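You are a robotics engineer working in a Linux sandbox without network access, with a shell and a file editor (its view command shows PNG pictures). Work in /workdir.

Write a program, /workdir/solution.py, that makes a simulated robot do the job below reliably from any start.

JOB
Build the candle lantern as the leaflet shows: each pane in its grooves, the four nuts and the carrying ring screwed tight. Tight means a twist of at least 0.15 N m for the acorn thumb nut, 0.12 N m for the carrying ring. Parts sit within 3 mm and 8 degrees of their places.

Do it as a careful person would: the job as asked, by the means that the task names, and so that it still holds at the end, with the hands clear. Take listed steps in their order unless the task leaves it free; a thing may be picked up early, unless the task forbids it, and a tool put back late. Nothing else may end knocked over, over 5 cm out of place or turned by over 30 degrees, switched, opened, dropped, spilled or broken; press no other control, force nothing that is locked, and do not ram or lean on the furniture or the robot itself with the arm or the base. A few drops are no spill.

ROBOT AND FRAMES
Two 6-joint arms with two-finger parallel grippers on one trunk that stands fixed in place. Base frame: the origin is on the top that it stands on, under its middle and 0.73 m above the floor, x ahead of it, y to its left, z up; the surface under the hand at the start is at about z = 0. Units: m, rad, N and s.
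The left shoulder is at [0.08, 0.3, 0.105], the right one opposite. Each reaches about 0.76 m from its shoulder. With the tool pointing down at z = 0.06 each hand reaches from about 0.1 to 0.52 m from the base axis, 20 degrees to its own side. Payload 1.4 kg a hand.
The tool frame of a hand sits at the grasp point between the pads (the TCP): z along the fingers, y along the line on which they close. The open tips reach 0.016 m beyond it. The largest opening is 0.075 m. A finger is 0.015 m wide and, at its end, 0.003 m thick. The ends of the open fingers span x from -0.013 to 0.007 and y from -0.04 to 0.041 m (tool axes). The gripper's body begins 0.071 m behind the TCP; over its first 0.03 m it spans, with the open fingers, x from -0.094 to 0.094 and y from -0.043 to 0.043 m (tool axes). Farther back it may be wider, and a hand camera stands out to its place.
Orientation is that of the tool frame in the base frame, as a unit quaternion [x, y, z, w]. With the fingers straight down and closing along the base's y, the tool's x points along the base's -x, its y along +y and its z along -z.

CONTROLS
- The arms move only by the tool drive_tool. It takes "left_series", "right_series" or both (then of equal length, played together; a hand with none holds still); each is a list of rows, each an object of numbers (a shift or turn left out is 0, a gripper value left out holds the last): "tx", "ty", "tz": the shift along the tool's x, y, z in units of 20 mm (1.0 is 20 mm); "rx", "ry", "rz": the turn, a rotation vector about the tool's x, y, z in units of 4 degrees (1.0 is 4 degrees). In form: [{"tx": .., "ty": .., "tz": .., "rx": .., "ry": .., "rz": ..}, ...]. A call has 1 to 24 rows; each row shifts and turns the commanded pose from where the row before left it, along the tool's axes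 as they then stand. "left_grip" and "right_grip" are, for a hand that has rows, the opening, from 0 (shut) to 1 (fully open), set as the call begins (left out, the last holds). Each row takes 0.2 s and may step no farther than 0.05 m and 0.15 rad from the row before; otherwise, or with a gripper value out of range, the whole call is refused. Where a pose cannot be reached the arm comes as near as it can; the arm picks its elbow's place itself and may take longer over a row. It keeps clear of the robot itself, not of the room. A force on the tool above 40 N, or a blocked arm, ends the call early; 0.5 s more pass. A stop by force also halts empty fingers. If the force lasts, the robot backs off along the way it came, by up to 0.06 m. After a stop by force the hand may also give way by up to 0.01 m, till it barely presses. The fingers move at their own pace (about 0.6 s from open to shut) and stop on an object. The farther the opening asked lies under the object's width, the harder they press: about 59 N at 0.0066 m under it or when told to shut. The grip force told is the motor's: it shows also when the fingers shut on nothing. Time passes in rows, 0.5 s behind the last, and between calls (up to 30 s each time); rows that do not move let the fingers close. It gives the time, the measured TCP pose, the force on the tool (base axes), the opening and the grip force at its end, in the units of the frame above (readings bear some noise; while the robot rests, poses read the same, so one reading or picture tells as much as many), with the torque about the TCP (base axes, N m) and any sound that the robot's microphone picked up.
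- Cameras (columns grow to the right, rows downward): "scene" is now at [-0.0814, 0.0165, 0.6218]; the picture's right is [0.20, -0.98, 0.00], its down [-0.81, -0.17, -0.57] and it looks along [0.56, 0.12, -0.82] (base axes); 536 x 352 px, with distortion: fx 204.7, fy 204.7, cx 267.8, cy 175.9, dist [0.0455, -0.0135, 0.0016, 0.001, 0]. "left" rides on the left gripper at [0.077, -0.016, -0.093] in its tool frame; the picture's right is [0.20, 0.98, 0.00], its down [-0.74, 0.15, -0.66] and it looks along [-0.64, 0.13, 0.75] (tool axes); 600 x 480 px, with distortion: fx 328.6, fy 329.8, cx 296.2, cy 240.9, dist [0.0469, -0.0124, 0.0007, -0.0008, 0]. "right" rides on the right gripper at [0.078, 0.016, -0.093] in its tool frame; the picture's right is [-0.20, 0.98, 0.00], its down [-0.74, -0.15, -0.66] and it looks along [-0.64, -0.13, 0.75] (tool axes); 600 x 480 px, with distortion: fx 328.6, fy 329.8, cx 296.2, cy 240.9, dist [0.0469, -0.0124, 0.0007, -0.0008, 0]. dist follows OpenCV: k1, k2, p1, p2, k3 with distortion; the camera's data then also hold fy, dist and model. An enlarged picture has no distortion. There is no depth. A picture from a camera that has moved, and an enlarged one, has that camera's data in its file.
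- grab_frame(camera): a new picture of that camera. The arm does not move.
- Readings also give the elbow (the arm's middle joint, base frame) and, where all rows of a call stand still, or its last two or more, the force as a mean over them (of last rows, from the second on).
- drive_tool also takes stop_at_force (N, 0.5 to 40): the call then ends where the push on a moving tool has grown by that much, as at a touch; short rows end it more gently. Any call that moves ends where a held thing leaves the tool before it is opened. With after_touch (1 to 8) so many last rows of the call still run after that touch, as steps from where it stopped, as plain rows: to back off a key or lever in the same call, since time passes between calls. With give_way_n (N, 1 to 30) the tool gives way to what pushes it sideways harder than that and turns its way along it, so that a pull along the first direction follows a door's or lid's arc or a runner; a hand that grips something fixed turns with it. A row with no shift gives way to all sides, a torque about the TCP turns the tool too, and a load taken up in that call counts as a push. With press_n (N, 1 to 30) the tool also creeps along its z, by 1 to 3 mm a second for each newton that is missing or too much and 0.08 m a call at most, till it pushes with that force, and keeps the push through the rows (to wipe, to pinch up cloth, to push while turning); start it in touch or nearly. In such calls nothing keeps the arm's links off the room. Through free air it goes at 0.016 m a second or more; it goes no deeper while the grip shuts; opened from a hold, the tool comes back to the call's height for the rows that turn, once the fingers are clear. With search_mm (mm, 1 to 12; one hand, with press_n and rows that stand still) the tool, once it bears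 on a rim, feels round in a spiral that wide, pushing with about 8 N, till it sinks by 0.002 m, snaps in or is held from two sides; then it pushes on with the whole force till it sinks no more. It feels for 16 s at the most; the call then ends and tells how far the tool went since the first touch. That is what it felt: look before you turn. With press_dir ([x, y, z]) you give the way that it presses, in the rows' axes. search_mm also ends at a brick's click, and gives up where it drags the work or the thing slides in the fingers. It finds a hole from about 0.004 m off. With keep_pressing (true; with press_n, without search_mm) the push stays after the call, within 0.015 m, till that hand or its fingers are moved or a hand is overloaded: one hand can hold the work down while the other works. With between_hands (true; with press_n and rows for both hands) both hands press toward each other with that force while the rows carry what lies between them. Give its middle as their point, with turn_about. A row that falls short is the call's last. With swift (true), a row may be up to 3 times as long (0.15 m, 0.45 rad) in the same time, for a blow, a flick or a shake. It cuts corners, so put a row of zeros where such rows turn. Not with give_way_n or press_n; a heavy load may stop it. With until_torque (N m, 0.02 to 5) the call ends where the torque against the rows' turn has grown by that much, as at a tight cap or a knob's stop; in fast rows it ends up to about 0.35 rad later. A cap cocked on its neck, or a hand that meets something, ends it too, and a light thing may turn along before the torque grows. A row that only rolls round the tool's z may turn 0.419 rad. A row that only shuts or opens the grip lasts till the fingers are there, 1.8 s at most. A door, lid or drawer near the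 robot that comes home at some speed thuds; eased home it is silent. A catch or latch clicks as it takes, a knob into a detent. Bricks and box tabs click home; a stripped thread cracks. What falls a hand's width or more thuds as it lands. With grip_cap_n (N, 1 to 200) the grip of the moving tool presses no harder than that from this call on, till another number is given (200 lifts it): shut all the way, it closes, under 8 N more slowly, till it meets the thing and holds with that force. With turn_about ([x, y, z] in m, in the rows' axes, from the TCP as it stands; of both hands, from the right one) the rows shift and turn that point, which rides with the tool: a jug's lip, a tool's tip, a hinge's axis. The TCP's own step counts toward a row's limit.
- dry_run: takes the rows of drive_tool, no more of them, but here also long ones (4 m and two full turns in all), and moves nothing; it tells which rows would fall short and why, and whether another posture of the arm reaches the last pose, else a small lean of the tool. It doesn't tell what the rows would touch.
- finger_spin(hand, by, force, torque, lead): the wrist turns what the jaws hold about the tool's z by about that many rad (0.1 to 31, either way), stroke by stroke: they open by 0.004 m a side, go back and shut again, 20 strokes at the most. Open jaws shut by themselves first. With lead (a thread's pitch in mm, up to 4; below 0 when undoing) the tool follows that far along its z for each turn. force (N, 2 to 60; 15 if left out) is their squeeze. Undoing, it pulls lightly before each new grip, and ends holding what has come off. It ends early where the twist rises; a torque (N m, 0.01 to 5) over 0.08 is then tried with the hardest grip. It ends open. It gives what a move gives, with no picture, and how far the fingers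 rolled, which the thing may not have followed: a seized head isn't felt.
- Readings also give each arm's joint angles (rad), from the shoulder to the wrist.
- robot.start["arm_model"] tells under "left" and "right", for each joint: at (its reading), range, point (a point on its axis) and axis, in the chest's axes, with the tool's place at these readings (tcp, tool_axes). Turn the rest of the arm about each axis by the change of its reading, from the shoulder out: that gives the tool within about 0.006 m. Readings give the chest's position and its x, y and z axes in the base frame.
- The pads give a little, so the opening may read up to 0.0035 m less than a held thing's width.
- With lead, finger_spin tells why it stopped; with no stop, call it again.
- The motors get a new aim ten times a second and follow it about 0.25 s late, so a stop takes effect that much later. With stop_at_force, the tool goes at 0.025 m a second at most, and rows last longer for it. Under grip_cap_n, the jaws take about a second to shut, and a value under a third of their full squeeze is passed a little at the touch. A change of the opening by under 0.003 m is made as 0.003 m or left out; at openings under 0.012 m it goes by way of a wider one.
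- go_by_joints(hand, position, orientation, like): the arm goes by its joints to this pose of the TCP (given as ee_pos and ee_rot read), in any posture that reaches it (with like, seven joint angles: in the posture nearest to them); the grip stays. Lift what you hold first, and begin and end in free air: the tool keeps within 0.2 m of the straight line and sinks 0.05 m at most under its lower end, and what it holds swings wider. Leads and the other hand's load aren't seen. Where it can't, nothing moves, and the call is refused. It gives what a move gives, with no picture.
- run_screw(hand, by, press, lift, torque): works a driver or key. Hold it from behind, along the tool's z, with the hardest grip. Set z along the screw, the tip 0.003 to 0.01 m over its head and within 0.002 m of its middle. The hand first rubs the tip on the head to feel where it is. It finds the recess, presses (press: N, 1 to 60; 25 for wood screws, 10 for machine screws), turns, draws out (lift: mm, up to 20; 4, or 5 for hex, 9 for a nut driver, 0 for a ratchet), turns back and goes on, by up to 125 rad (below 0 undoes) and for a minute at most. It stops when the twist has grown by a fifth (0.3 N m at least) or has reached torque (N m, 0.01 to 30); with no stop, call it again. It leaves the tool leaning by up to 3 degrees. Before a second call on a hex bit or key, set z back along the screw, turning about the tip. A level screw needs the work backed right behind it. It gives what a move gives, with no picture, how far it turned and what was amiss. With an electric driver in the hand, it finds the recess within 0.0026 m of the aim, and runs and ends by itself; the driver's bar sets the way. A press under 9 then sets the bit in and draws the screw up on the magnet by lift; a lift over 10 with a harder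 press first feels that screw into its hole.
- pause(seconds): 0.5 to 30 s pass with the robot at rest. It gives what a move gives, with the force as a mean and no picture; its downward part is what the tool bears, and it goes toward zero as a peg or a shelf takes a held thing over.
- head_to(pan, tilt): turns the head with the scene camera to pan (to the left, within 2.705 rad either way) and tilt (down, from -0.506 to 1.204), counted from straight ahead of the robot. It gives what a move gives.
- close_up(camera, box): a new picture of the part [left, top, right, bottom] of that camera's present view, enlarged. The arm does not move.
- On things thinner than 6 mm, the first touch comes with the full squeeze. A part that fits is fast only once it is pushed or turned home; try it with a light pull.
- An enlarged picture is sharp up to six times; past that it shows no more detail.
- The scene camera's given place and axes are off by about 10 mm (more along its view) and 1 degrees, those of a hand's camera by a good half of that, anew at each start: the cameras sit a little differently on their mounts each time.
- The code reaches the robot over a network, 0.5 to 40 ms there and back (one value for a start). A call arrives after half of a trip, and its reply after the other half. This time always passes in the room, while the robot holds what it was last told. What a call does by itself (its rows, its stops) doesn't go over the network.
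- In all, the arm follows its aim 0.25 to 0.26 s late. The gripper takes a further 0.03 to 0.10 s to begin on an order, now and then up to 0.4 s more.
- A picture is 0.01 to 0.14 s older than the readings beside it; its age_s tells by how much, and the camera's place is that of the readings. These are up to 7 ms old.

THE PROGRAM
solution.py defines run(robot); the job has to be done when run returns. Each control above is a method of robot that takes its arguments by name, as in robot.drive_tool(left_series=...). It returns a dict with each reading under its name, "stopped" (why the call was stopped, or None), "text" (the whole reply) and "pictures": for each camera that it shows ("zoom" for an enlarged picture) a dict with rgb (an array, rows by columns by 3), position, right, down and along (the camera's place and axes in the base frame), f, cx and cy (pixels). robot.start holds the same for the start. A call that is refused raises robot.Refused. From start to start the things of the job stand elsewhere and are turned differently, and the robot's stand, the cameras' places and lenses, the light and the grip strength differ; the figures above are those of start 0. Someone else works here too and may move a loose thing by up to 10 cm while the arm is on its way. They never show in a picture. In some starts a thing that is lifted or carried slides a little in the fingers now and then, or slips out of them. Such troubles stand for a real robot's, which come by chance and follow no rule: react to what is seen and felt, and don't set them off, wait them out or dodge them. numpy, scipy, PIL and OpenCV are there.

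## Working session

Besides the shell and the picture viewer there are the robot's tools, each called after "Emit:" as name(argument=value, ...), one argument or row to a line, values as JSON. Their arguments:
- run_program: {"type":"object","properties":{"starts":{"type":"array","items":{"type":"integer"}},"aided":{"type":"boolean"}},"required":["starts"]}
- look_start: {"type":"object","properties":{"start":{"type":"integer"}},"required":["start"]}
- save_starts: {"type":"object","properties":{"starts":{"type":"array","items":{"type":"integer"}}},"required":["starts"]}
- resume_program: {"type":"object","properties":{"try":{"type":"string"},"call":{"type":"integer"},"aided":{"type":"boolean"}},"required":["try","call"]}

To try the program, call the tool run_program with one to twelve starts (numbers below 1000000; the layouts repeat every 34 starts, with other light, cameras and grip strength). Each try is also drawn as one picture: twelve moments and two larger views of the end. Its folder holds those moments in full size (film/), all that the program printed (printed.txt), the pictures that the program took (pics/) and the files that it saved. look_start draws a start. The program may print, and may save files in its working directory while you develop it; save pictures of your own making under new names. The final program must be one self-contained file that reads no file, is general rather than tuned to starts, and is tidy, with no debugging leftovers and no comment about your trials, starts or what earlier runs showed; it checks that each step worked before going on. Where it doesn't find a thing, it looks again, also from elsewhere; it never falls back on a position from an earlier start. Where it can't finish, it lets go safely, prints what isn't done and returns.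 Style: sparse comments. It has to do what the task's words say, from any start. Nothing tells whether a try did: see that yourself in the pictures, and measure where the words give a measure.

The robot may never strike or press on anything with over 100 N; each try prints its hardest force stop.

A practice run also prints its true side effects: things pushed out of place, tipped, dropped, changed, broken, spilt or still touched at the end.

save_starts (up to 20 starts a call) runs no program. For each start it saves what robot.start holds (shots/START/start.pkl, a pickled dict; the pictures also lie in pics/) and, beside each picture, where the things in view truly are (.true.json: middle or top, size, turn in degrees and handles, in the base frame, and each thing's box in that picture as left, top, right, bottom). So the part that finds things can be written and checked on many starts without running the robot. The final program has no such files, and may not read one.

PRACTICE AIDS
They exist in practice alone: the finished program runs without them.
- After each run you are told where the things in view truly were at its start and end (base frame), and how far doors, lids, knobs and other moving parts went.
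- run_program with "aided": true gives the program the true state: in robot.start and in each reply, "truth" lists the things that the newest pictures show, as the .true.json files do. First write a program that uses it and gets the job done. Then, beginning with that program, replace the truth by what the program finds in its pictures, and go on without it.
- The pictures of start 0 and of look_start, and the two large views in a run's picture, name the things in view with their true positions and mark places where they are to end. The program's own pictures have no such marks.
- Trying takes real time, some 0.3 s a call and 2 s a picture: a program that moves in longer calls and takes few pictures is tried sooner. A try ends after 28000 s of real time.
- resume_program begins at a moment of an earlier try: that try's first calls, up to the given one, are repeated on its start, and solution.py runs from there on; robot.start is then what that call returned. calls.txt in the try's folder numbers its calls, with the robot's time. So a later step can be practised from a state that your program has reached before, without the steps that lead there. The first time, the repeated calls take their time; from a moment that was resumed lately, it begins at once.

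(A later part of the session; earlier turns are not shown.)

```bash
cd /workdir && cat src/50_detect.py && cat dev/k3.py
```

```text
# ----------------------------------------------------------- finding things

def toppled(name, *angles):
    turns = turn(X, np.array(angles) * DEG)
    return shift(z=-apply(turns, SHAPES[name].corners)[..., Z].min(1)) @ turns


WORKSPACE = np.array(list(itertools.product((-0.1, 0.72), (-0.66, 0.66), (0, 0.1))))
STILL = np.eye(4)[None]
ROUND = turn(Z, degrees(0, 345, 15))
FOUR_WAYS = ROUND[::6]
TWO_WAYS = ROUND[::12]
COUNTS = {"roof": 1, "pane": 4, "post": 4, "socket": 1, "candle": 1, "ring": 1, "nut": 4}
# How each thing stands on the table, in all the turns that change its look, and how small parts lie after a fall.
RESTS = {"base": turn(Z, degrees(0, 85, 5)), "roof": turn(Z, degrees(0, 85, 5)), "rack": turn(Z, degrees(0, 355, 5)),
         "post": turn(Z, degrees(-90, 85, 5)) @ shift(-POST_LENGTH / 2, 0, POST_HALF) @ turn(Y, PI / 2) @ turn(Z, PI),
         "socket": STILL, "candle": STILL, "nut": STILL, "ring": ROUND[:12]}
TOPPLED = {"socket": toppled("socket", 50.5), "candle": toppled("candle", 90),
           "nut": toppled("nut", 90, 121), "ring": toppled("ring", 100.5)}
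# How a pane comes to rest over its slot: straight, cocked, or leaning on a neighbour.
FALLEN = np.r_[STILL, shift(z=0.012) @ turn(Y, degrees(-16, 16, 32)), shift(z=0.021) @ turn(X, degrees(-24, 24, 48))]
IN_SLOT = spread(0.7, 0.4, 0.1, 2.5, 0.2, 0.3)


def table_grid(step):
    return np.column_stack(grid(*(np.arange(WORKSPACE[0, k], WORKSPACE[-1, k], step) for k in (X, Y)), [0.0]))


def quadratic(u, v):
    return np.stack([1 + 0 * u, u, v, u * u, u * v, v * v], -1)


def freedom(part, mm, deg):
    """The twists by which the pose of a resting part may be off."""
    if part.name == "pane":
        return spread(mm, mm, 0.1, 2.5, 0.1, deg) if part.parent else spread(mm, mm, mm, deg, deg, deg)
    return np.kron(np.eye(2), part.pose[:3, :3].T) * spread(mm, mm, 0.1, 0.1, 0.1, deg)


def centre(part):
    return apply(part.pose, part.shape.core)


def is_toppled(part):
    return part.name in TOPPLED and part.parent is None and lean_of(part.T) > 0.5


def empty_slots(rack, panes):
    slots = rack.pose @ np.array(SLOTS)
    return slots[[all(norm(centre(f) - apply(T, f.shape.core)) > 0.02 for f in panes) for T in slots]]


class Finder:
    """Looks for parts in one view by their colour and outline."""

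    def __init__(self, view, known):
        self.view, self.known = view, list(known)
        logs = np.log(cv2.GaussianBlur(view.rgb.astype(np.float32), (0, 0), 0.8) + 10)
        floor = self.in_sight(table_grid(0.01))
        if len(floor) < 20:
            raise Trouble("the table is out of sight")
        uv = view.project(floor)
        seen, terms = view.sample(uv[None], logs)[0], quadratic(*(uv / view.size - 0.5).T)
        off = seen - np.median(seen, 0)
        for tolerance in (0.2, 0.12, 0.1):
            weighted = terms.T / (1 + np.sum(off ** 2, 1) / tolerance ** 2) ** 2
            surface = np.linalg.solve(weighted @ terms + np.diag([0, 1, 1, 3, 3, 3]), weighted @ seen)
            off = seen - terms @ surface
        table = quadratic(*np.meshgrid(*[np.linspace(-0.5, 0.5, 40)] * 2)) @ surface
        r, g, b = np.moveaxis(logs - cv2.resize(table.astype(np.float32), view.size), 2, 0)
        light, red, yellow = (r + g + b) / 3, r - g, g - b
        self.maps = {DARK: ramp(-light, 0, 0.35) * ramp(-yellow, 0.02, 0.11),
                     COPPER: ramp(red, 0.12, 0.26) * ramp(red - yellow, -0.08, 0.04),
                     BRASS: ramp(yellow, 0.08, 0.24) * ramp(yellow - red, -0.05, 0.07),
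                     WAX: ramp(light - 2 * red, 0.1, 0.3) * ramp(-red, -0.02, 0.03)}
        self.maps[AMBER] = self.maps[BRASS]

    @property
    def eye(self):
        return self.view.frame.pose[:3, 3]

    def shows(self, points, image=None):
        """Which points are in plain view, and bright in the image if one is given."""
        local = apply(inv(self.view.frame.pose), points)
        uv = self.view.pixel(local)
        keep = (local[:, 2] > 0.04) & self.view.inside(uv)
        if image is not None:
            keep[keep] = image[tuple(np.rint(uv[keep]).astype(int).T[::-1])] > 0.35
        points, solids = points[keep], Solids(self.known, self.known, None)
        first = [solids.cast(self.eye, part)[0] for part in np.array_split(points, len(points) // 1500 + 1)]
        keep[keep] = np.concatenate(first) > norm(points - self.eye)
        return keep

    def in_sight(self, points, image=None):
        return points[self.shows(points, image)]

    def guesses(self, shape, rests, count):
        """The poses at which the picture best shows the shape's material inside its outline and none outside."""
        stuff = shape.stuff[0]
        anchor = shape.core * (1.9 if stuff == WAX else 1)  # in the shade only a candle's top stands out
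        image, size = self.maps[stuff], norm(np.ptp(shape.corners, axis=0))
        step = np.clip(size / 40, 0.0015, 0.004)
        seeds = self.in_sight(table_grid(step) + [0, 0, apply(rests[0], anchor)[2]], cv2.blur(image, (5, 5)))
        cells = np.unique(np.floor(seeds / 0.06), axis=0, return_inverse=True)[1].ravel()
        found = []
        for cell in np.unique(cells):
            points = seeds[cells == cell]
            if len(points) < 6:
                continue
            middle, uv = points.mean(0), np.rint(self.view.project(points)).astype(np.int32)
            for rest in rests:
                body = Frame("guess", shift(*middle - apply(rest, anchor)) @ rest, shape=shape)
                bands = self.bands(body, max(step, 0.0018)) - self.view.project(middle)
                index = np.clip(uv[:, None, None] + np.rint(bands).astype(np.int32), 0, self.view.size - 1)
                score = image[index[..., 1], index[..., 0]].mean(2) @ [1, -1]
                found.append((score.max(), shift(*points[score.argmax()] - middle) @ body.T))
        best = []
        for score, T in sorted(found, key=lambda item: -item[0]):
            if score > 0.3 and len(best) < count and all(norm(apply(T, anchor) - apply(B, anchor)) > 0.018 for _, B in best):
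                best.append((score, T))
        return best

    def bands(self, body, width):
        rows, _, faint = visible_outline(body, self.eye, Solids([body], clear=None))
        rows = rows[(rows[:, 9] == body.shape.stuff[0]) & ~faint]
        if body.shape.stuff[0] == WAX:
            height = apply(body.T, rows[:, :3])[:, 2]
            rows = rows[height > 0.45 * height.max()]
        rows = rows[np.linspace(0, len(rows) - 1, 50).astype(int)]
        points, R = apply(body.T, rows[:, :3]), body.T[:3, :3]
        across = unit(np.cross(rows[:, 3:6] @ R.T, points - self.eye))
        across *= width * np.sign(np.sum(across * (rows[:, 6:9] @ R.T), 1))[:, None]
        return self.view.project(np.array([points - across, points + across]))

    def confirm(self, parts, free):
        fit = Fit([self.view], [parts], free, self.known, [1])
        return fit.quality(*parts)

    def is_new(self, part):
        """Whether the part lies apart from all known things."""
        return all(norm(centre(f) - centre(part)) > 0.018 and f.shape.distance(apply(inv(f.pose), centre(part))) > 0.003
                   for f in self.known)

    def adopt(self, parts, count):
        """Makes the first parts known that are new, so many at most."""
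        first = len(self.known)
        for part in parts:
            if len(self.known) < first + count and self.is_new(part):
                self.known.append(part)
        return self.known[first:]

    def on_table(self, name, count, fallen):
        """Rated sightings of a kind of part on the table."""
        shape = SHAPES[name]
        for k, rests in enumerate([RESTS[name]] + [ROUND @ T for T in TOPPLED.get(name, ()) if fallen]):
            for (score, T), flip in itertools.product(self.guesses(shape, rests, count + 3), TWO_WAYS if k else STILL):
                middle = shift(*apply(T, shape.core))
                part = Frame(name, middle @ flip @ inv(middle) @ T, shape=shape)
                quality = self.confirm([part], {part: freedom(part, 3, 10 if k else 4)})
                log("guess", name, k, score, quality, centre(part)[:2], yaw_of(part.T) / DEG)
                if quality > 0.5 and score + quality > 1.15:
                    yield 0.5 * score + quality - 0.03 * bool(k), part

    def in_rack(self):
        """Rated sightings of panes that have fallen back into the rack, one for each slot at most."""
        for rack in [f for f in self.known if f.name == "rack"]:
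            for slot in empty_slots(rack, [f for f in self.known if f.name == "pane"]):
                panes = [Frame("pane", slot @ T, shape=SHAPES["pane"]) for T in FALLEN]
                qualities = [self.confirm([pane], {pane: spread(5, 2, 2, 3, 2.5, 1.5)}) for pane in panes]
                log("guess", "pane", np.array(qualities), mmdeg(to_twist(inv(slot) @ panes[np.argmax(qualities)].T)))
                if max(qualities) > 0.5:
                    yield max(qualities), panes[np.argmax(qualities)]

    def find(self, name, count, fallen=False):
        """Up to count parts of this kind, besides the known things."""
        rated = self.in_rack() if name == "pane" else self.on_table(name, count, fallen)
        return self.adopt([part for _, part in sorted(rated, key=lambda item: -item[0])], count)

    def find_rack(self, slots, earlier):
        """The rack, by the panes that stand in these slots, and those panes."""
        loaded = Shape()
        for T in slots:
            loaded.solid(apply(T, SHAPES["pane"].corners), AMBER, cloud=False)
        loaded.solid(SHAPES["rack"].corners, WOOD, False, False)
        best, found = 0, []
        for score, T in [(0.45, f.T) for f in earlier] + (self.guesses(loaded, RESTS["rack"], 3) if slots else []):
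            rack = Frame("rack", T, shape=SHAPES["rack"])
            panes = [Frame("pane", slot, rack, SHAPES["pane"]) for slot in slots]
            quality = self.confirm([rack] + panes, {rack: freedom(rack, 4, 3), **{pane: IN_SLOT for pane in panes}})
            log("guess", "rack", score, quality, rack.T[:2, 3])
            if score + quality > 1 and quality > best:
                best, found = quality, [rack] + panes
        self.known += found
        return found

    def find_wall(self):
        """A pose just in front of the brick wall, with its x pointing into it."""
        points = self.in_sight(np.column_stack(grid(np.arange(0, 1.2, 0.015), np.arange(-1, 1, 0.015), [0.0])))
        brick, paper = (self.view.sample(self.view.project(points)[None], self.maps[stuff])[0] for stuff in (COPPER, WAX))
        yaws, distances = degrees(-80, 80, 2), np.arange(0.3, 1.3, 0.01)
        scores = [((points @ turn(Z, yaw)[:3, X])[:, None] > distances).T @ (brick - 0.3 * (1 - paper)) for yaw in yaws]
        i, j = np.unravel_index(np.argmax(scores), np.shape(scores))
        return turn(Z, yaws[i]) @ shift(distances[j] - 0.07)

    def find_leaflet(self, wall):
        """A slab that rises from the near edge of the big white sheet in front of the wall."""
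        white = cv2.morphologyEx(np.uint8(self.maps[WAX] > 0.5), cv2.MORPH_CLOSE, np.ones((5, 5)))
        patches = cv2.connectedComponents(cv2.morphologyEx(white, cv2.MORPH_OPEN, np.ones((9, 9))))[1]
        points = np.column_stack(grid(np.arange(-0.36, 0, 0.004), np.arange(-0.9, 0.9, 0.004), [0.0]))
        points = points[self.shows(apply(wall, points), patches)]
        patch = patches[tuple(np.rint(self.view.project(apply(wall, points))).astype(int).T[::-1])]
        points = points[patch == np.bincount(patch, minlength=1).argmax()]
        edge = apply(wall, points[np.unique(points[:, Y], return_index=True)[1]])
        if len(edge) < 25:
            return []
        a, b = edge[:-20], edge[20:]
        on_line = abs(np.einsum("kij,kj->ki", edge - a[:, None], unit(np.cross(b - a, [0, 0, 1])))) < 0.007
        a, *_, b = edge[on_line[on_line.sum(1).argmax()]]
        half = norm(b - a) / 2 + 0.015
        corners = [(x + 0.15 * z, y, z) for x in (0, 0.1) for y in (-half, half) for z in (0, 0.3)]
        pose = flat(*(a + b)[:2] / 2, np.arctan2(a[X] - b[X], b[Y] - a[Y]))
        return [Frame("leaflet", pose, shape=Shape().solid(corners, PAPER, outline=False))]
from util import *
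import lib,json
def pic(f):
    d=json.load(open(f+'.json'));d['rgb']=np.array(Image.open(f+'.png').convert('RGB'));return d
class Replay:
    Refused=KeyError
    def __init__(s,run,first):
        import glob;s.start=pickle.load(open('/workdir/shots/%d/start.pkl'%(int(run.split('start')[1])%34),'rb'))
        s.start['pictures']={k:pic(f'/workdir/runs/{run}/pics/000_{k}') for k in('scene','left','right')}
        s.files=[f[:-4] for f in sorted(glob.glob(f'/workdir/runs/{run}/pics/*.png'),key=lambda f:int(f.split('/')[-1].split('_')[0])) if int(f.split('/')[-1].split('_')[0])>=first]
    def grab_frame(s,camera):return dict(pictures={camera:pic(s.files.pop(0))})
    def close_up(s,camera,box):return dict(pictures={'zoom':pic(s.files.pop(0))})
def log(*a,**k):print(*a)
lib.log=log;lib.mmdeg=mmdeg
if __name__=='__main__':
    b=Builder(Replay(sys.argv[1],int(sys.argv[2])))
    for a in b.arms:a.update(b.parking(a))
    v=b.head.take();b.head.frame.T=v.told;b.left.wall=b.right.wall=Finder(v,b.bodies()).find_wall()
    whole=b.head.take();L=Finder(whole,b.bodies()).find_leaflet(b.left.wall);print(b.left.wall[:2,3],[l.T[:2,3] for l in L])
    f=Finder(b.panorama(whole),b.bodies()+L)
    print(f.find('base',1))
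    base=Frame('base',flat(.266,-.01,-14*DEG),shape=SHAPES['base']);fit=Fit([f.view],[[base]],{base:freedom(base,6,4)},f.known);print(fit.quality(base),base.T[:3,3])
    montage([overlay(fit,f.view),np.uint8(255*f.maps[DARK])[...,None].repeat(3,2)],2)
```

```bash
cd /workdir && cat src/65_scout.py src/80_job.py && cat src/78_site.py
```

```text
# ------------------------------------------------------------- close looks

class Scout(Bench):
    """Looks at parts, and for them, with the hand cameras."""

    def watch(self, observer, point, across, dip=0.2):
        """Brings the free hand's camera to where it best sees a shift of the point across its view."""
        holder = self.other(observer)
        swept = [cloud_of(holder.bodies[:3] + holder.links[2:]) - [0, 0, h] for h in (-0.025, 0.05, 0.1, 0.15)]
        points = np.vstack([self.obstacles(observer)] + swept)
        for distances, roll, stray, count in (((0.15, 0.32), 0.9, 0, 200), ((0.15, 0.42), PI, 0.65, 1200)):
            q = self.vantages(observer, point, distances, roll, stray)
            eyes = (observer.frames(q)[-1] @ observer.camera.frame.T)[:, :3, 3]
            rays = unit(point - eyes)
            rating = (-abs(rays @ across) - abs(rays[:, 2] + dip) - 1.5 * norm(point - eyes)
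                      - 0.15 * norm((q - observer.q) * LEVERS))
            best = np.argsort(-rating)[:count]
            best = best[observer.clearance(q[best], points) > 0.02][:40]
            if len(best) >= 5:
                break
        solids = Solids([f for f in self.bodies() if f not in observer.bodies])
        marks = point + [(0, 0, h) for h in (-0.04, -0.025, -0.01, 0.01, 0.03)]
        for k in best:
            rating[k] += 2 * np.mean(solids.cast(eyes[k], marks)[0] > norm(marks - eyes[k]) - 0.025)
        if len(best):
            self.travel(observer, q[best[rating[best].argmax()]])
        return len(best) > 0

    def peer(self, point, across=np.zeros(3)):
        """Brings the camera of the nearer hand over a point."""
        arm = self.left if point[Y] > 0 else self.right
        if norm(self.other(arm).hand.pose[:3, 3] - point) < 0.25:
            self.park(self.other(arm))
        self.watch(arm, point, across, 0.7)
        return arm

    def examine(self, part):
        """Finds out how a part lies, if it may have toppled."""
        if part.name not in self.lost or part.name not in (*TOPPLED, "pane") or part.parent is not None:
            return
        arm = self.peer(centre(part), part.pose[:3, Z] * (part.name != "pane") * [1, 1, 0])
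        view = arm.camera.look(around(cloud_of([part]), 0.035))
        log("examine", part.name, dump=(view, self.bodies(), part))
        with contextlib.suppress(Trouble):
            for found in Finder(view, [f for f in self.bodies() if f is not part]).find(part.name, 1, True):
                part.T = found.T
        if part.name == "candle" and is_toppled(part):
            ends = part.T @ either_end(CANDLE_HEIGHT)
            wicks = apply(ends, [(0, 0, CANDLE_HEIGHT + h) for h in (0.003, 0.004, 0.005, 0.006)])
            shades = [view.sample(view.project(around(wick, 0.001))[None])[..., 0].min() for wick in wicks]
            part.T = ends[np.argmin(shades)]
            log("wick", shades)
        log("examined", part.name, centre(part), lean_of(part.T) / DEG)

    def search(self, name):
        """Looks all over the table for a part that the scene camera does not show, first where it may be hidden."""
        spots = table_grid(0.02) + [0, 0, 0.012]
        spots = spots[(abs(spots[:, X] - 0.32) < 0.26) & (abs(spots[:, Y]) < 0.55)]
        spots = spots[np.min([f.shape.distance(apply(inv(f.pose), spots)) for f in self.bodies()], 0) > 0.008]
        last = self.lost.get(name, self.base).pose[:3, 3]
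        costs = norm((spots - last)[:, :2]) * np.where(Finder(self.head.take(), self.bodies()).shows(spots), 3, 1)
        for _ in range(10):
            spot = spots[costs.argmin()]
            finder = Finder(self.peer(spot).camera.take(), self.bodies())
            found = finder.find(name, 1, True)
            log("search", name, spot, [centre(f) for f in found], dump=(finder.view, self.bodies(), None))
            if found:
                self.things += found
                return found
            costs += norm(spots - spot) < np.where(finder.shows(spots), 0.12, 0.04)
        raise Trouble(f"no {name} is to be seen")
# ------------------------------------------------------------------ the job

class Builder(Arranger):
    def __init__(self, robot):
        super().__init__(robot)
        self.tight = []

    @property
    def troubles(self):
        return Trouble, ValueError, self.robot.Refused

    def held(self):
        return [arm.load for arm in self.arms if arm.load]

    def find_grooves(self, post):
        """Looks at two faces of a lying post and turns its frame so that the grooves lie on +x and +y."""
        view = self.locate(self.peer(centre(post), post.pose[:3, Z]), post, 4)
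        eye = unit(apply(inv(post.pose), view.frame.pose[:3, 3]) - post.shape.core)
        across, along = np.meshgrid(np.linspace(-0.008, 0.008, 33), np.linspace(0.02, 0.105, 30))
        face = np.stack([POST_HALF + 0 * across, across, along], -1)
        grooved = np.zeros(4)
        for k, T in enumerate(FOUR_WAYS):
            if T[:3, X] @ eye > 0.3:
                shade = np.log(np.median(view.sample(view.project(apply(post.pose @ T, face)))[..., 0], 0))
                steps = abs(shade[3:] - shade[:-3])
                grooved[k] = np.clip(np.log(steps[7:-7].max() / 0.25), -1, 1)
                log("groove", k, T[:3, X] @ eye, T[:3, X] @ post.pose[2, :3], steps[7:-7].max(), np.r_[steps[:5], steps[-5:]].max())
        if np.count_nonzero(grooved) < 2:
            raise Trouble("the grooves of a post cannot be seen")
        post.T = post.T @ FOUR_WAYS[np.argmax(grooved + np.roll(grooved, -1) - np.roll(grooved, -2) - np.roll(grooved, -3))]
        post.shape = SHAPES["grooved post"]
        log("grooves", grooved)

    def next_part(self, name):
        parts = self.held() or self.loose(name) or self.search(name)
        part = max(parts, key=lambda part: best_ease(self.beginnings(part)) + (part.parent is None)
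                   + 0.3 * self.rng.random() * bool(self.shunned))
        if part.shape is SHAPES["post"]:
            self.find_grooves(part)
        return part

    def build_in(self, name):
        part, step = self.next_part(name), STEPS[name]
        arm, seat = self.fetch(part, self.open_seats(name), step.top, step.turns)
        self.watching = False
        deep = step.top - step.entry > 0.05
        if name == "pane":
            seat = self.enter_grooves(arm, seat, step.entry, step.limit)
        else:
            if deep:
                self.line_up(arm, above(seat, step.top), 2, 0.001, 0.004)
            self.enter(arm, seat, step.entry, step.limit, step.depths)
        if name in TURNING:
            self.start_thread(arm, seat)
        else:
            self.put_home(arm, seat)
        if deep:
            self.rise(arm, step.top - HOVER)

    def lift_clear(self):
        """Raises each hand that is at work on the table or in the lantern."""
        for arm in self.arms:
            if arm.squeeze > 2 and not arm.load:
                arm.grip(arm.gap + 0.01)
            points = cloud_of(arm.fingers + [arm.load] * bool(arm.load))
            lowest = points[:, Z].min()
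            room = min([lowest] + [cdist(points, cloud_of([f])).min() for f in self.things if f not in self.held()])
            if room < 0.018 and lowest < ROD_TOP + 0.02:
                self.rise(arm, ROD_TOP + 0.02 - lowest, 0.25)

    def check_seat(self, part):
        """Looks whether a lost part sits in a seat, if it was in one or has dropped from over one."""
        dropped = part.parent is not self.base
        if dropped:
            part.put(above(part.pose, -cloud_of([part])[:, Z].min()))
            seats = self.open_seats(part.name)
            off = to_twist(inv(self.base.pose @ seats) @ part.pose)
            k = norm(off * (1, 1, 0, 0.02, 0.02, 0.02)).argmin()
            if norm(off[k, :2]) > 0.02:
                return
            part.parent, part.T = self.base, seats[k]
        self.peer(apply(part.pose, part.shape.corners.max(0) * [0, 0, 1]))
        with contextlib.suppress(Lost):
            if not self.sits(part, part.T) and dropped:
                self.lost.pop(part.name).attach(None)

    def recover(self, trouble, afresh):
        """Gets the hands clear and looks at everything anew; to begin afresh, it first sets down what it holds."""
        self.lift_clear()
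        if isinstance(trouble, Lost) and any(trouble.part in self.loose(name) + self.slack(name) for name in STEPS):
            self.check_seat(trouble.part)
        for arm in [arm for arm in self.arms if arm.load]:
            self.regain(arm)
        for part in self.held() * afresh:
            self.relocate(part)
            self.lost[part.name] = part
        self.survey()

    def persist(self, action, *arguments):
        """Tries an action several times, in varied ways and with a new look at everything after each trouble."""
        last, self.goal, self.shunned = None, None, []
        for attempt in range(8):
            try:
                if last:
                    self.recover(last, attempt % 3 == 0)
                action(*arguments)
                log("done", action.__name__, done=self)
                return
            except self.troubles as trouble:
                log("TROUBLE", trouble, trouble=trouble)
                last = trouble
                self.shunned += [self.goal] * (self.goal is not None)
                if isinstance(trouble, Lost):
                    self.lost[trouble.part.name] = trouble.part
        raise last

    def slack(self, name):
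        return [f for f in self.seated(name) if name in TURNING and f not in self.tight]

    def left_to_do(self, name):
        return COUNTS[name] - len(self.seated(name)) + len(self.slack(name))

    def advance(self, name):
        """Builds in one more part of this kind, or tightens one."""
        if self.slack(name):
            part = self.slack(name)[0]
            self.tighten(part)
            self.tight.append(part)
        elif self.left_to_do(name):
            self.build_in(name)

    def prepare(self):
        self.clear_the_view()
        self.persist(self.calibrate)

    def build(self):
        if not self.seated("socket"):
            self.persist(self.place_base, 0.5)
        for name in STEPS:
            if name == "post" and not self.seated(name):
                self.persist(self.place_base, 0.3)
                self.persist(self.make_room, self.base.T[None])
            if name == "pane" and self.loose("rack"):
                self.persist(self.place_rack, self.loose("rack")[0].T)
            while self.left_to_do(name):
                self.persist(self.advance, name)
        for arm in self.arms:
            self.persist(self.park, arm)

    def put_away(self, arm):
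        if arm.load and not self.relocate(arm.load):
            self.lay_down(arm)

    def give_up(self, trouble):
        """Sets down what the hands hold, takes them away and tells what is not done."""
        for arm, action in itertools.product(self.arms, (self.put_away, self.park)):
            with contextlib.suppress(*self.troubles):
                self.lift_clear()
                action(arm)
        left = [f"{self.left_to_do(name)} x {name}" for name in STEPS if self.left_to_do(name)]
        print(f"Stopped: {trouble}. Not done:", ", ".join(left) or "taking the hands away")


def run(robot):
    builder = Builder(robot)
    try:
        builder.prepare()
        builder.build()
    except builder.troubles as trouble:
        builder.give_up(trouble)
# ------------------------------------------------------ the lantern's place

class Step:
    """A step of the leaflet: its seats, each in all its equal turns, and how its parts get there."""

    def __init__(self, seats, height, guide_top, limit, turns=STILL):
        self.seats, self.limit, self.turns = above(seats, height), limit, turns
        self.entry, self.top = guide_top - height, max(ROD_TOP, guide_top) + 0.014 - height
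        depth = min(0.013, self.entry + 0.002 if len(turns) > 1 else self.entry - 0.002)
        self.depths = np.linspace(depth, 0.004, int(depth / 0.004))[::-1]


STEPS = {"socket": Step(ROUND[None], FLOOR, PEG_TOP, 0.0004),
         "candle": Step(ROUND[None], FLOOR + CUP_FLOOR, FLOOR + CUP_TOP, 0.0004),
         "post": Step(CORNERS[:, None], FLOOR, ROD_TOP, 0.0003),
         "pane": Step(SIDES[:, None] @ TWO_WAYS, FLOOR, EAVES, 0.0003),
         "roof": Step(FOUR_WAYS[None], EAVES, ROD_TOP, 0.0003),
         "nut": Step(CORNERS[:, None] @ ROUND, SEAT_HEIGHT["nut"] + THREADS["nut"], ROD_TOP, 0.0003, FIRST_TURN),
         "ring": Step(ROUND[None], SEAT_HEIGHT["ring"] + THREADS["ring"], EAVES + STUD_TOP, 0.0003, FIRST_TURN)}
WALLS = plain((-66, 66, -66, 66, 0, 150), (-25, 25, -25, 25, 150, 205))
ROD_GRIPS = (ROUND[:, None] @ pinch([70, 110], degrees(35, 60, 5), 5)).reshape(-1, 4, 4)
ROD_GAP = 0.028
DRAG_RADIUS = 0.074
RACK_SHIFT, RACK_TURN = 0.04, 24 * DEG


@functools.cache
def hardest_tasks():
    """For each seat on the lantern's rim, the tool's ways to it that keep clear of the lantern, in the base's frame."""
    built, tasks = [Frame("base", shape=SHAPES["base"])], []
    for name, step in STEPS.items():
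        parts = [Frame(name, T, shape=SHAPES[name]) for T in step.seats[:, 0]]
        if len(parts) == 4:
            ways, points = tool_ways(name, step.seats[0], step.top, step.turns), cloud_of(built + parts[1:])
            ways = ways[HOLDS[name].allows(ways)]
            tools = ways.reshape(-1, 4, 4)
            room = [shape.nearest(T, points) - margin for side in (1, -1)
                    for T, shape, margin in gripper(side, tools, HOLDS[name].gap, 0.008)]
            ways = ways[np.min(room, 0).reshape(len(ways), -1).min(1) > 0.006]
            tasks += list(FOUR_WAYS[:, None, None] @ ways[::len(ways) // 100 + 1, [0, ways.shape[1] // 2, -1]])
        built += parts
    return tasks


def dragged(pose, rods, pulls, steps=10):
    """The poses that the base goes through when rods (given in its frame) are pulled straight."""
    poses = [np.tile(pose, (len(rods), 1, 1))]
    for _ in range(steps):
        lever = (poses[-1][:, :3, :3] @ rods[:, :3, 3:])[..., 0]
        spin = np.cross(lever, pulls / steps) / (DRAG_RADIUS ** 2 + 2 * ROD_AT ** 2)
        x, y, _ = (poses[-1][:, :3, 3] + pulls / steps - np.cross(spin, lever)).T
        poses.append(flat(x, y, yaw_of(poses[-1]) + spin[:, Z]))
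    return np.stack(poses, 1)


class Arranger(Screwer):
    """Slides the base to where the arms reach all round it, and clears the table next to it."""

    def open_seats(self, name):
        taken = [f.T[:3, 3] for f in self.seated(name)]
        return np.concatenate([T for T in STEPS[name].seats if all(norm(T[0, :2, 3] - p[:2]) > 0.02 for p in taken)])

    def site_rating(self, poses, least=0):
        """The ease of the hardest step with the base at any of these poses, as long as that is above the least."""
        for pose, ways in itertools.product(poses, hardest_tasks()):
            if max(comfort(side, joints_for(side, pose @ ways)).max() for side in (1, -1)) < least:
                return 0
        rating = 1
        for pose, ways in itertools.product(poses, hardest_tasks()):
            rating = min(rating, max(self.ease(arm, pose @ ways, 0.03, self.things).max() for arm in self.arms))
            if rating < least:
                return 0
        return rating

    def in_the_way(self, body, way):
        things = [f for f in self.things if not f.under(body)]
        rooms = [body.shape.nearest(way, cloud_of([f])) for f in things]
        return [f for f, room in zip(things, rooms) if room.min() < min(0.008, room[0] - 0.002)]

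    def rod_grip(self, way, rod):
        """The ease, the arm and the grip for dragging the base along this way."""
        grips, plans = rod @ ROD_GRIPS, []
        for arm in self.arms:
            ease = self.ease(arm, backed(way[0] @ grips[:, None], np.array([0, HOVER / 2, HOVER])), ROD_GAP, ())
            some = np.flatnonzero(ease > 0.3)
            ways = backed(way[[5, -1, -1]] @ grips[some, None], np.array([0, 0, HOVER]))
            ease[some] = np.minimum(ease[some], self.ease(arm, ways, ROD_GAP, [self.base]))
            k = np.argmax(np.minimum(ease, 0.8) - 3 * grips[:, 2, 3] + 0.05 * ease)
            plans.append((ease[k], arm, grips[k]))
        return max(plans, key=lambda plan: plan[0])

    def plan_drag(self):
        """The cheapest drag to a good place: the base's way, the things in it, the arm and its grip."""
        count = 2500
        rods = self.rng.choice(CORNERS, count)
        ways = dragged(self.base.T, rods, self.rng.normal(size=(count, 3)) * self.rng.uniform(0.01, 0.13, (count, 1)) * [1, 1, 0])
        x, y = ways[:, -1, :2, 3].T
        lengths = norm((ways[:, -1] - ways[:, 0])[:, :2, 3]) + 0.05 * abs(wrap(yaw_of(ways[:, -1]) - yaw_of(ways[:, 0])))
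        best, plan = 0.5, None
        for k in np.argsort(lengths):
            if abs(x[k] - 0.265) > 0.075 or abs(y[k]) > 0.12 or lengths[k] > best:
                continue
            blockers = self.in_the_way(self.base, ways[k])
            cost = lengths[k] + sum(0.06 if f.name in HOLDS and f.name != "pane" else 1 for f in blockers)
            least = max(0.55, 0.75 - (best - cost) / 0.4)
            rating = cost < best and self.site_rating(ways[k, -1] @ turn(Z, degrees(-5, 5, 5)), least)
            if rating:
                ease, arm, grip = self.rod_grip(ways[k], rods[k])
                if ease > 0.4:
                    best, plan = cost + 0.4 * max(0, 0.75 - rating) - 0.005, (ways[k], blockers, arm, grip)
        return plan

    def drag(self, arm, way, grip):
        base = self.base
        if self.approach(arm, base, grip, ROD_GAP, backed):
            arm.grip(0, 30)
            if 0.002 < arm.gap < 0.008:
                arm.follow(base.T @ inv(way[0]) @ way @ grip, 0.15, stop_at_force=30)
                log("dragged", arm.force, mmdeg(to_twist(inv(way[-1] @ grip) @ arm.hand.pose)))
                base.T = way[norm((way @ grip - arm.hand.pose)[:, :3, 3]).argmin()]
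                arm.glide(arm.hand.pose)
            arm.grip(ROD_GAP)
        arm.glide(backed(arm.commanded, HOVER))

    def make_room(self, way, blockers=()):
        """Moves away the parts that are in the base's way or would be hard to reach once the walls are up."""
        walls = Frame("walls", way[-1], shape=WALLS)
        for part in [f for name in ("post", "roof", "nut", "ring", "socket", "candle") for f in self.loose(name)]:
            later = 0
            if part not in blockers:
                things = self.things
                self.things = [f for f in things if f is not self.base] + [walls]
                later = best_ease(self.beginnings(part))
                self.things = things
            log("room", part.name, later)
            if later < 0.85:
                self.relocate(part, np.clip(1.3 * later, 0.2, 0.95), taken=apply(way[::5], WALLS.cloud[::3]).reshape(-1, 3))

    def place_base(self, least):
        for attempt in range(4):
            log("site", self.site_rating([self.base.T]), self.base.T[:2, 3], yaw_of(self.base.T) / DEG)
            plan = not self.site_rating([self.base.T], least * (1 - 0.16 * attempt)) and self.plan_drag()
            if not plan:
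                break
            way, blockers, arm, grip = plan
            log("drag", way[-1, :2, 3], yaw_of(way[-1]) / DEG, [f.name for f in blockers], arm.name, grip[2, 3])
            self.make_room(way, blockers)
            self.drag(arm, way, grip)
            self.survey()

    def pane_eases(self, rack, pose):
        """How easily each pane could be taken, with the rack at this pose."""
        before, rack.T = rack.T, pose
        eases = {f: best_ease(self.beginnings(f)) for f in self.loose("pane") if f.parent is rack}
        rack.T = before
        return eases

    def place_rack(self, home):
        """Draws the rack a little nearer by a pane, and turns it, where some panes are out of reach."""
        for _ in range(3):
            rack = self.loose("rack")[0]
            eases = self.pane_eases(rack, rack.T)
            if min(eases.values(), default=1) > 0.2 or max(eases.values()) < 0.2:
                return
            toward = unit((SHOULDER[1 if home[Y, 3] > 0 else -1] - home)[:3, 3] * (1, 1, 0))
            goal = max(shift(*RACK_SHIFT * toward) @ home @ turn(Z, np.array([RACK_TURN, -RACK_TURN])),
                       key=lambda pose: sum(np.minimum(list(self.pane_eases(rack, pose).values()), 0.4)))
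            way, pane = between(rack.T, goal, np.linspace(0, 1, 11)), max(eases, key=eases.get)
            for part in [f for f in self.in_the_way(rack, way) if f in self.loose(f.name) and f.name in HOLDS]:
                self.relocate(part, taken=apply(goal, rack.shape.cloud))
            choice, hold = max(self.beginnings(pane), key=lambda choice: choice.ease.max()), HOLDS["pane"]
            arm, slot, moves = choice.arm, pane.T, way @ inv(rack.T)
            good = slack(arm.side, arm.joints(moves @ (choice.poses @ hold.grips)[:, None])) > 0.03
            steps = np.cumprod(good, 1).sum(1) * (choice.ease > 0.2)
            self.seize(choice, np.argmax(steps + choice.ease), pane)
            log("rack", choice.ease.max(), steps.max())
            arm.grip(0, hold.force)
            arm.follow(moves[:steps.max()] @ arm.commanded, 0.1)
            arm.glide(arm.hand.pose)
            self.let_go(arm)
            rack.T, pane.parent, pane.T = way[steps.max() - 1], rack, slot
            self.rise(arm, HOVER)
            self.survey()
```

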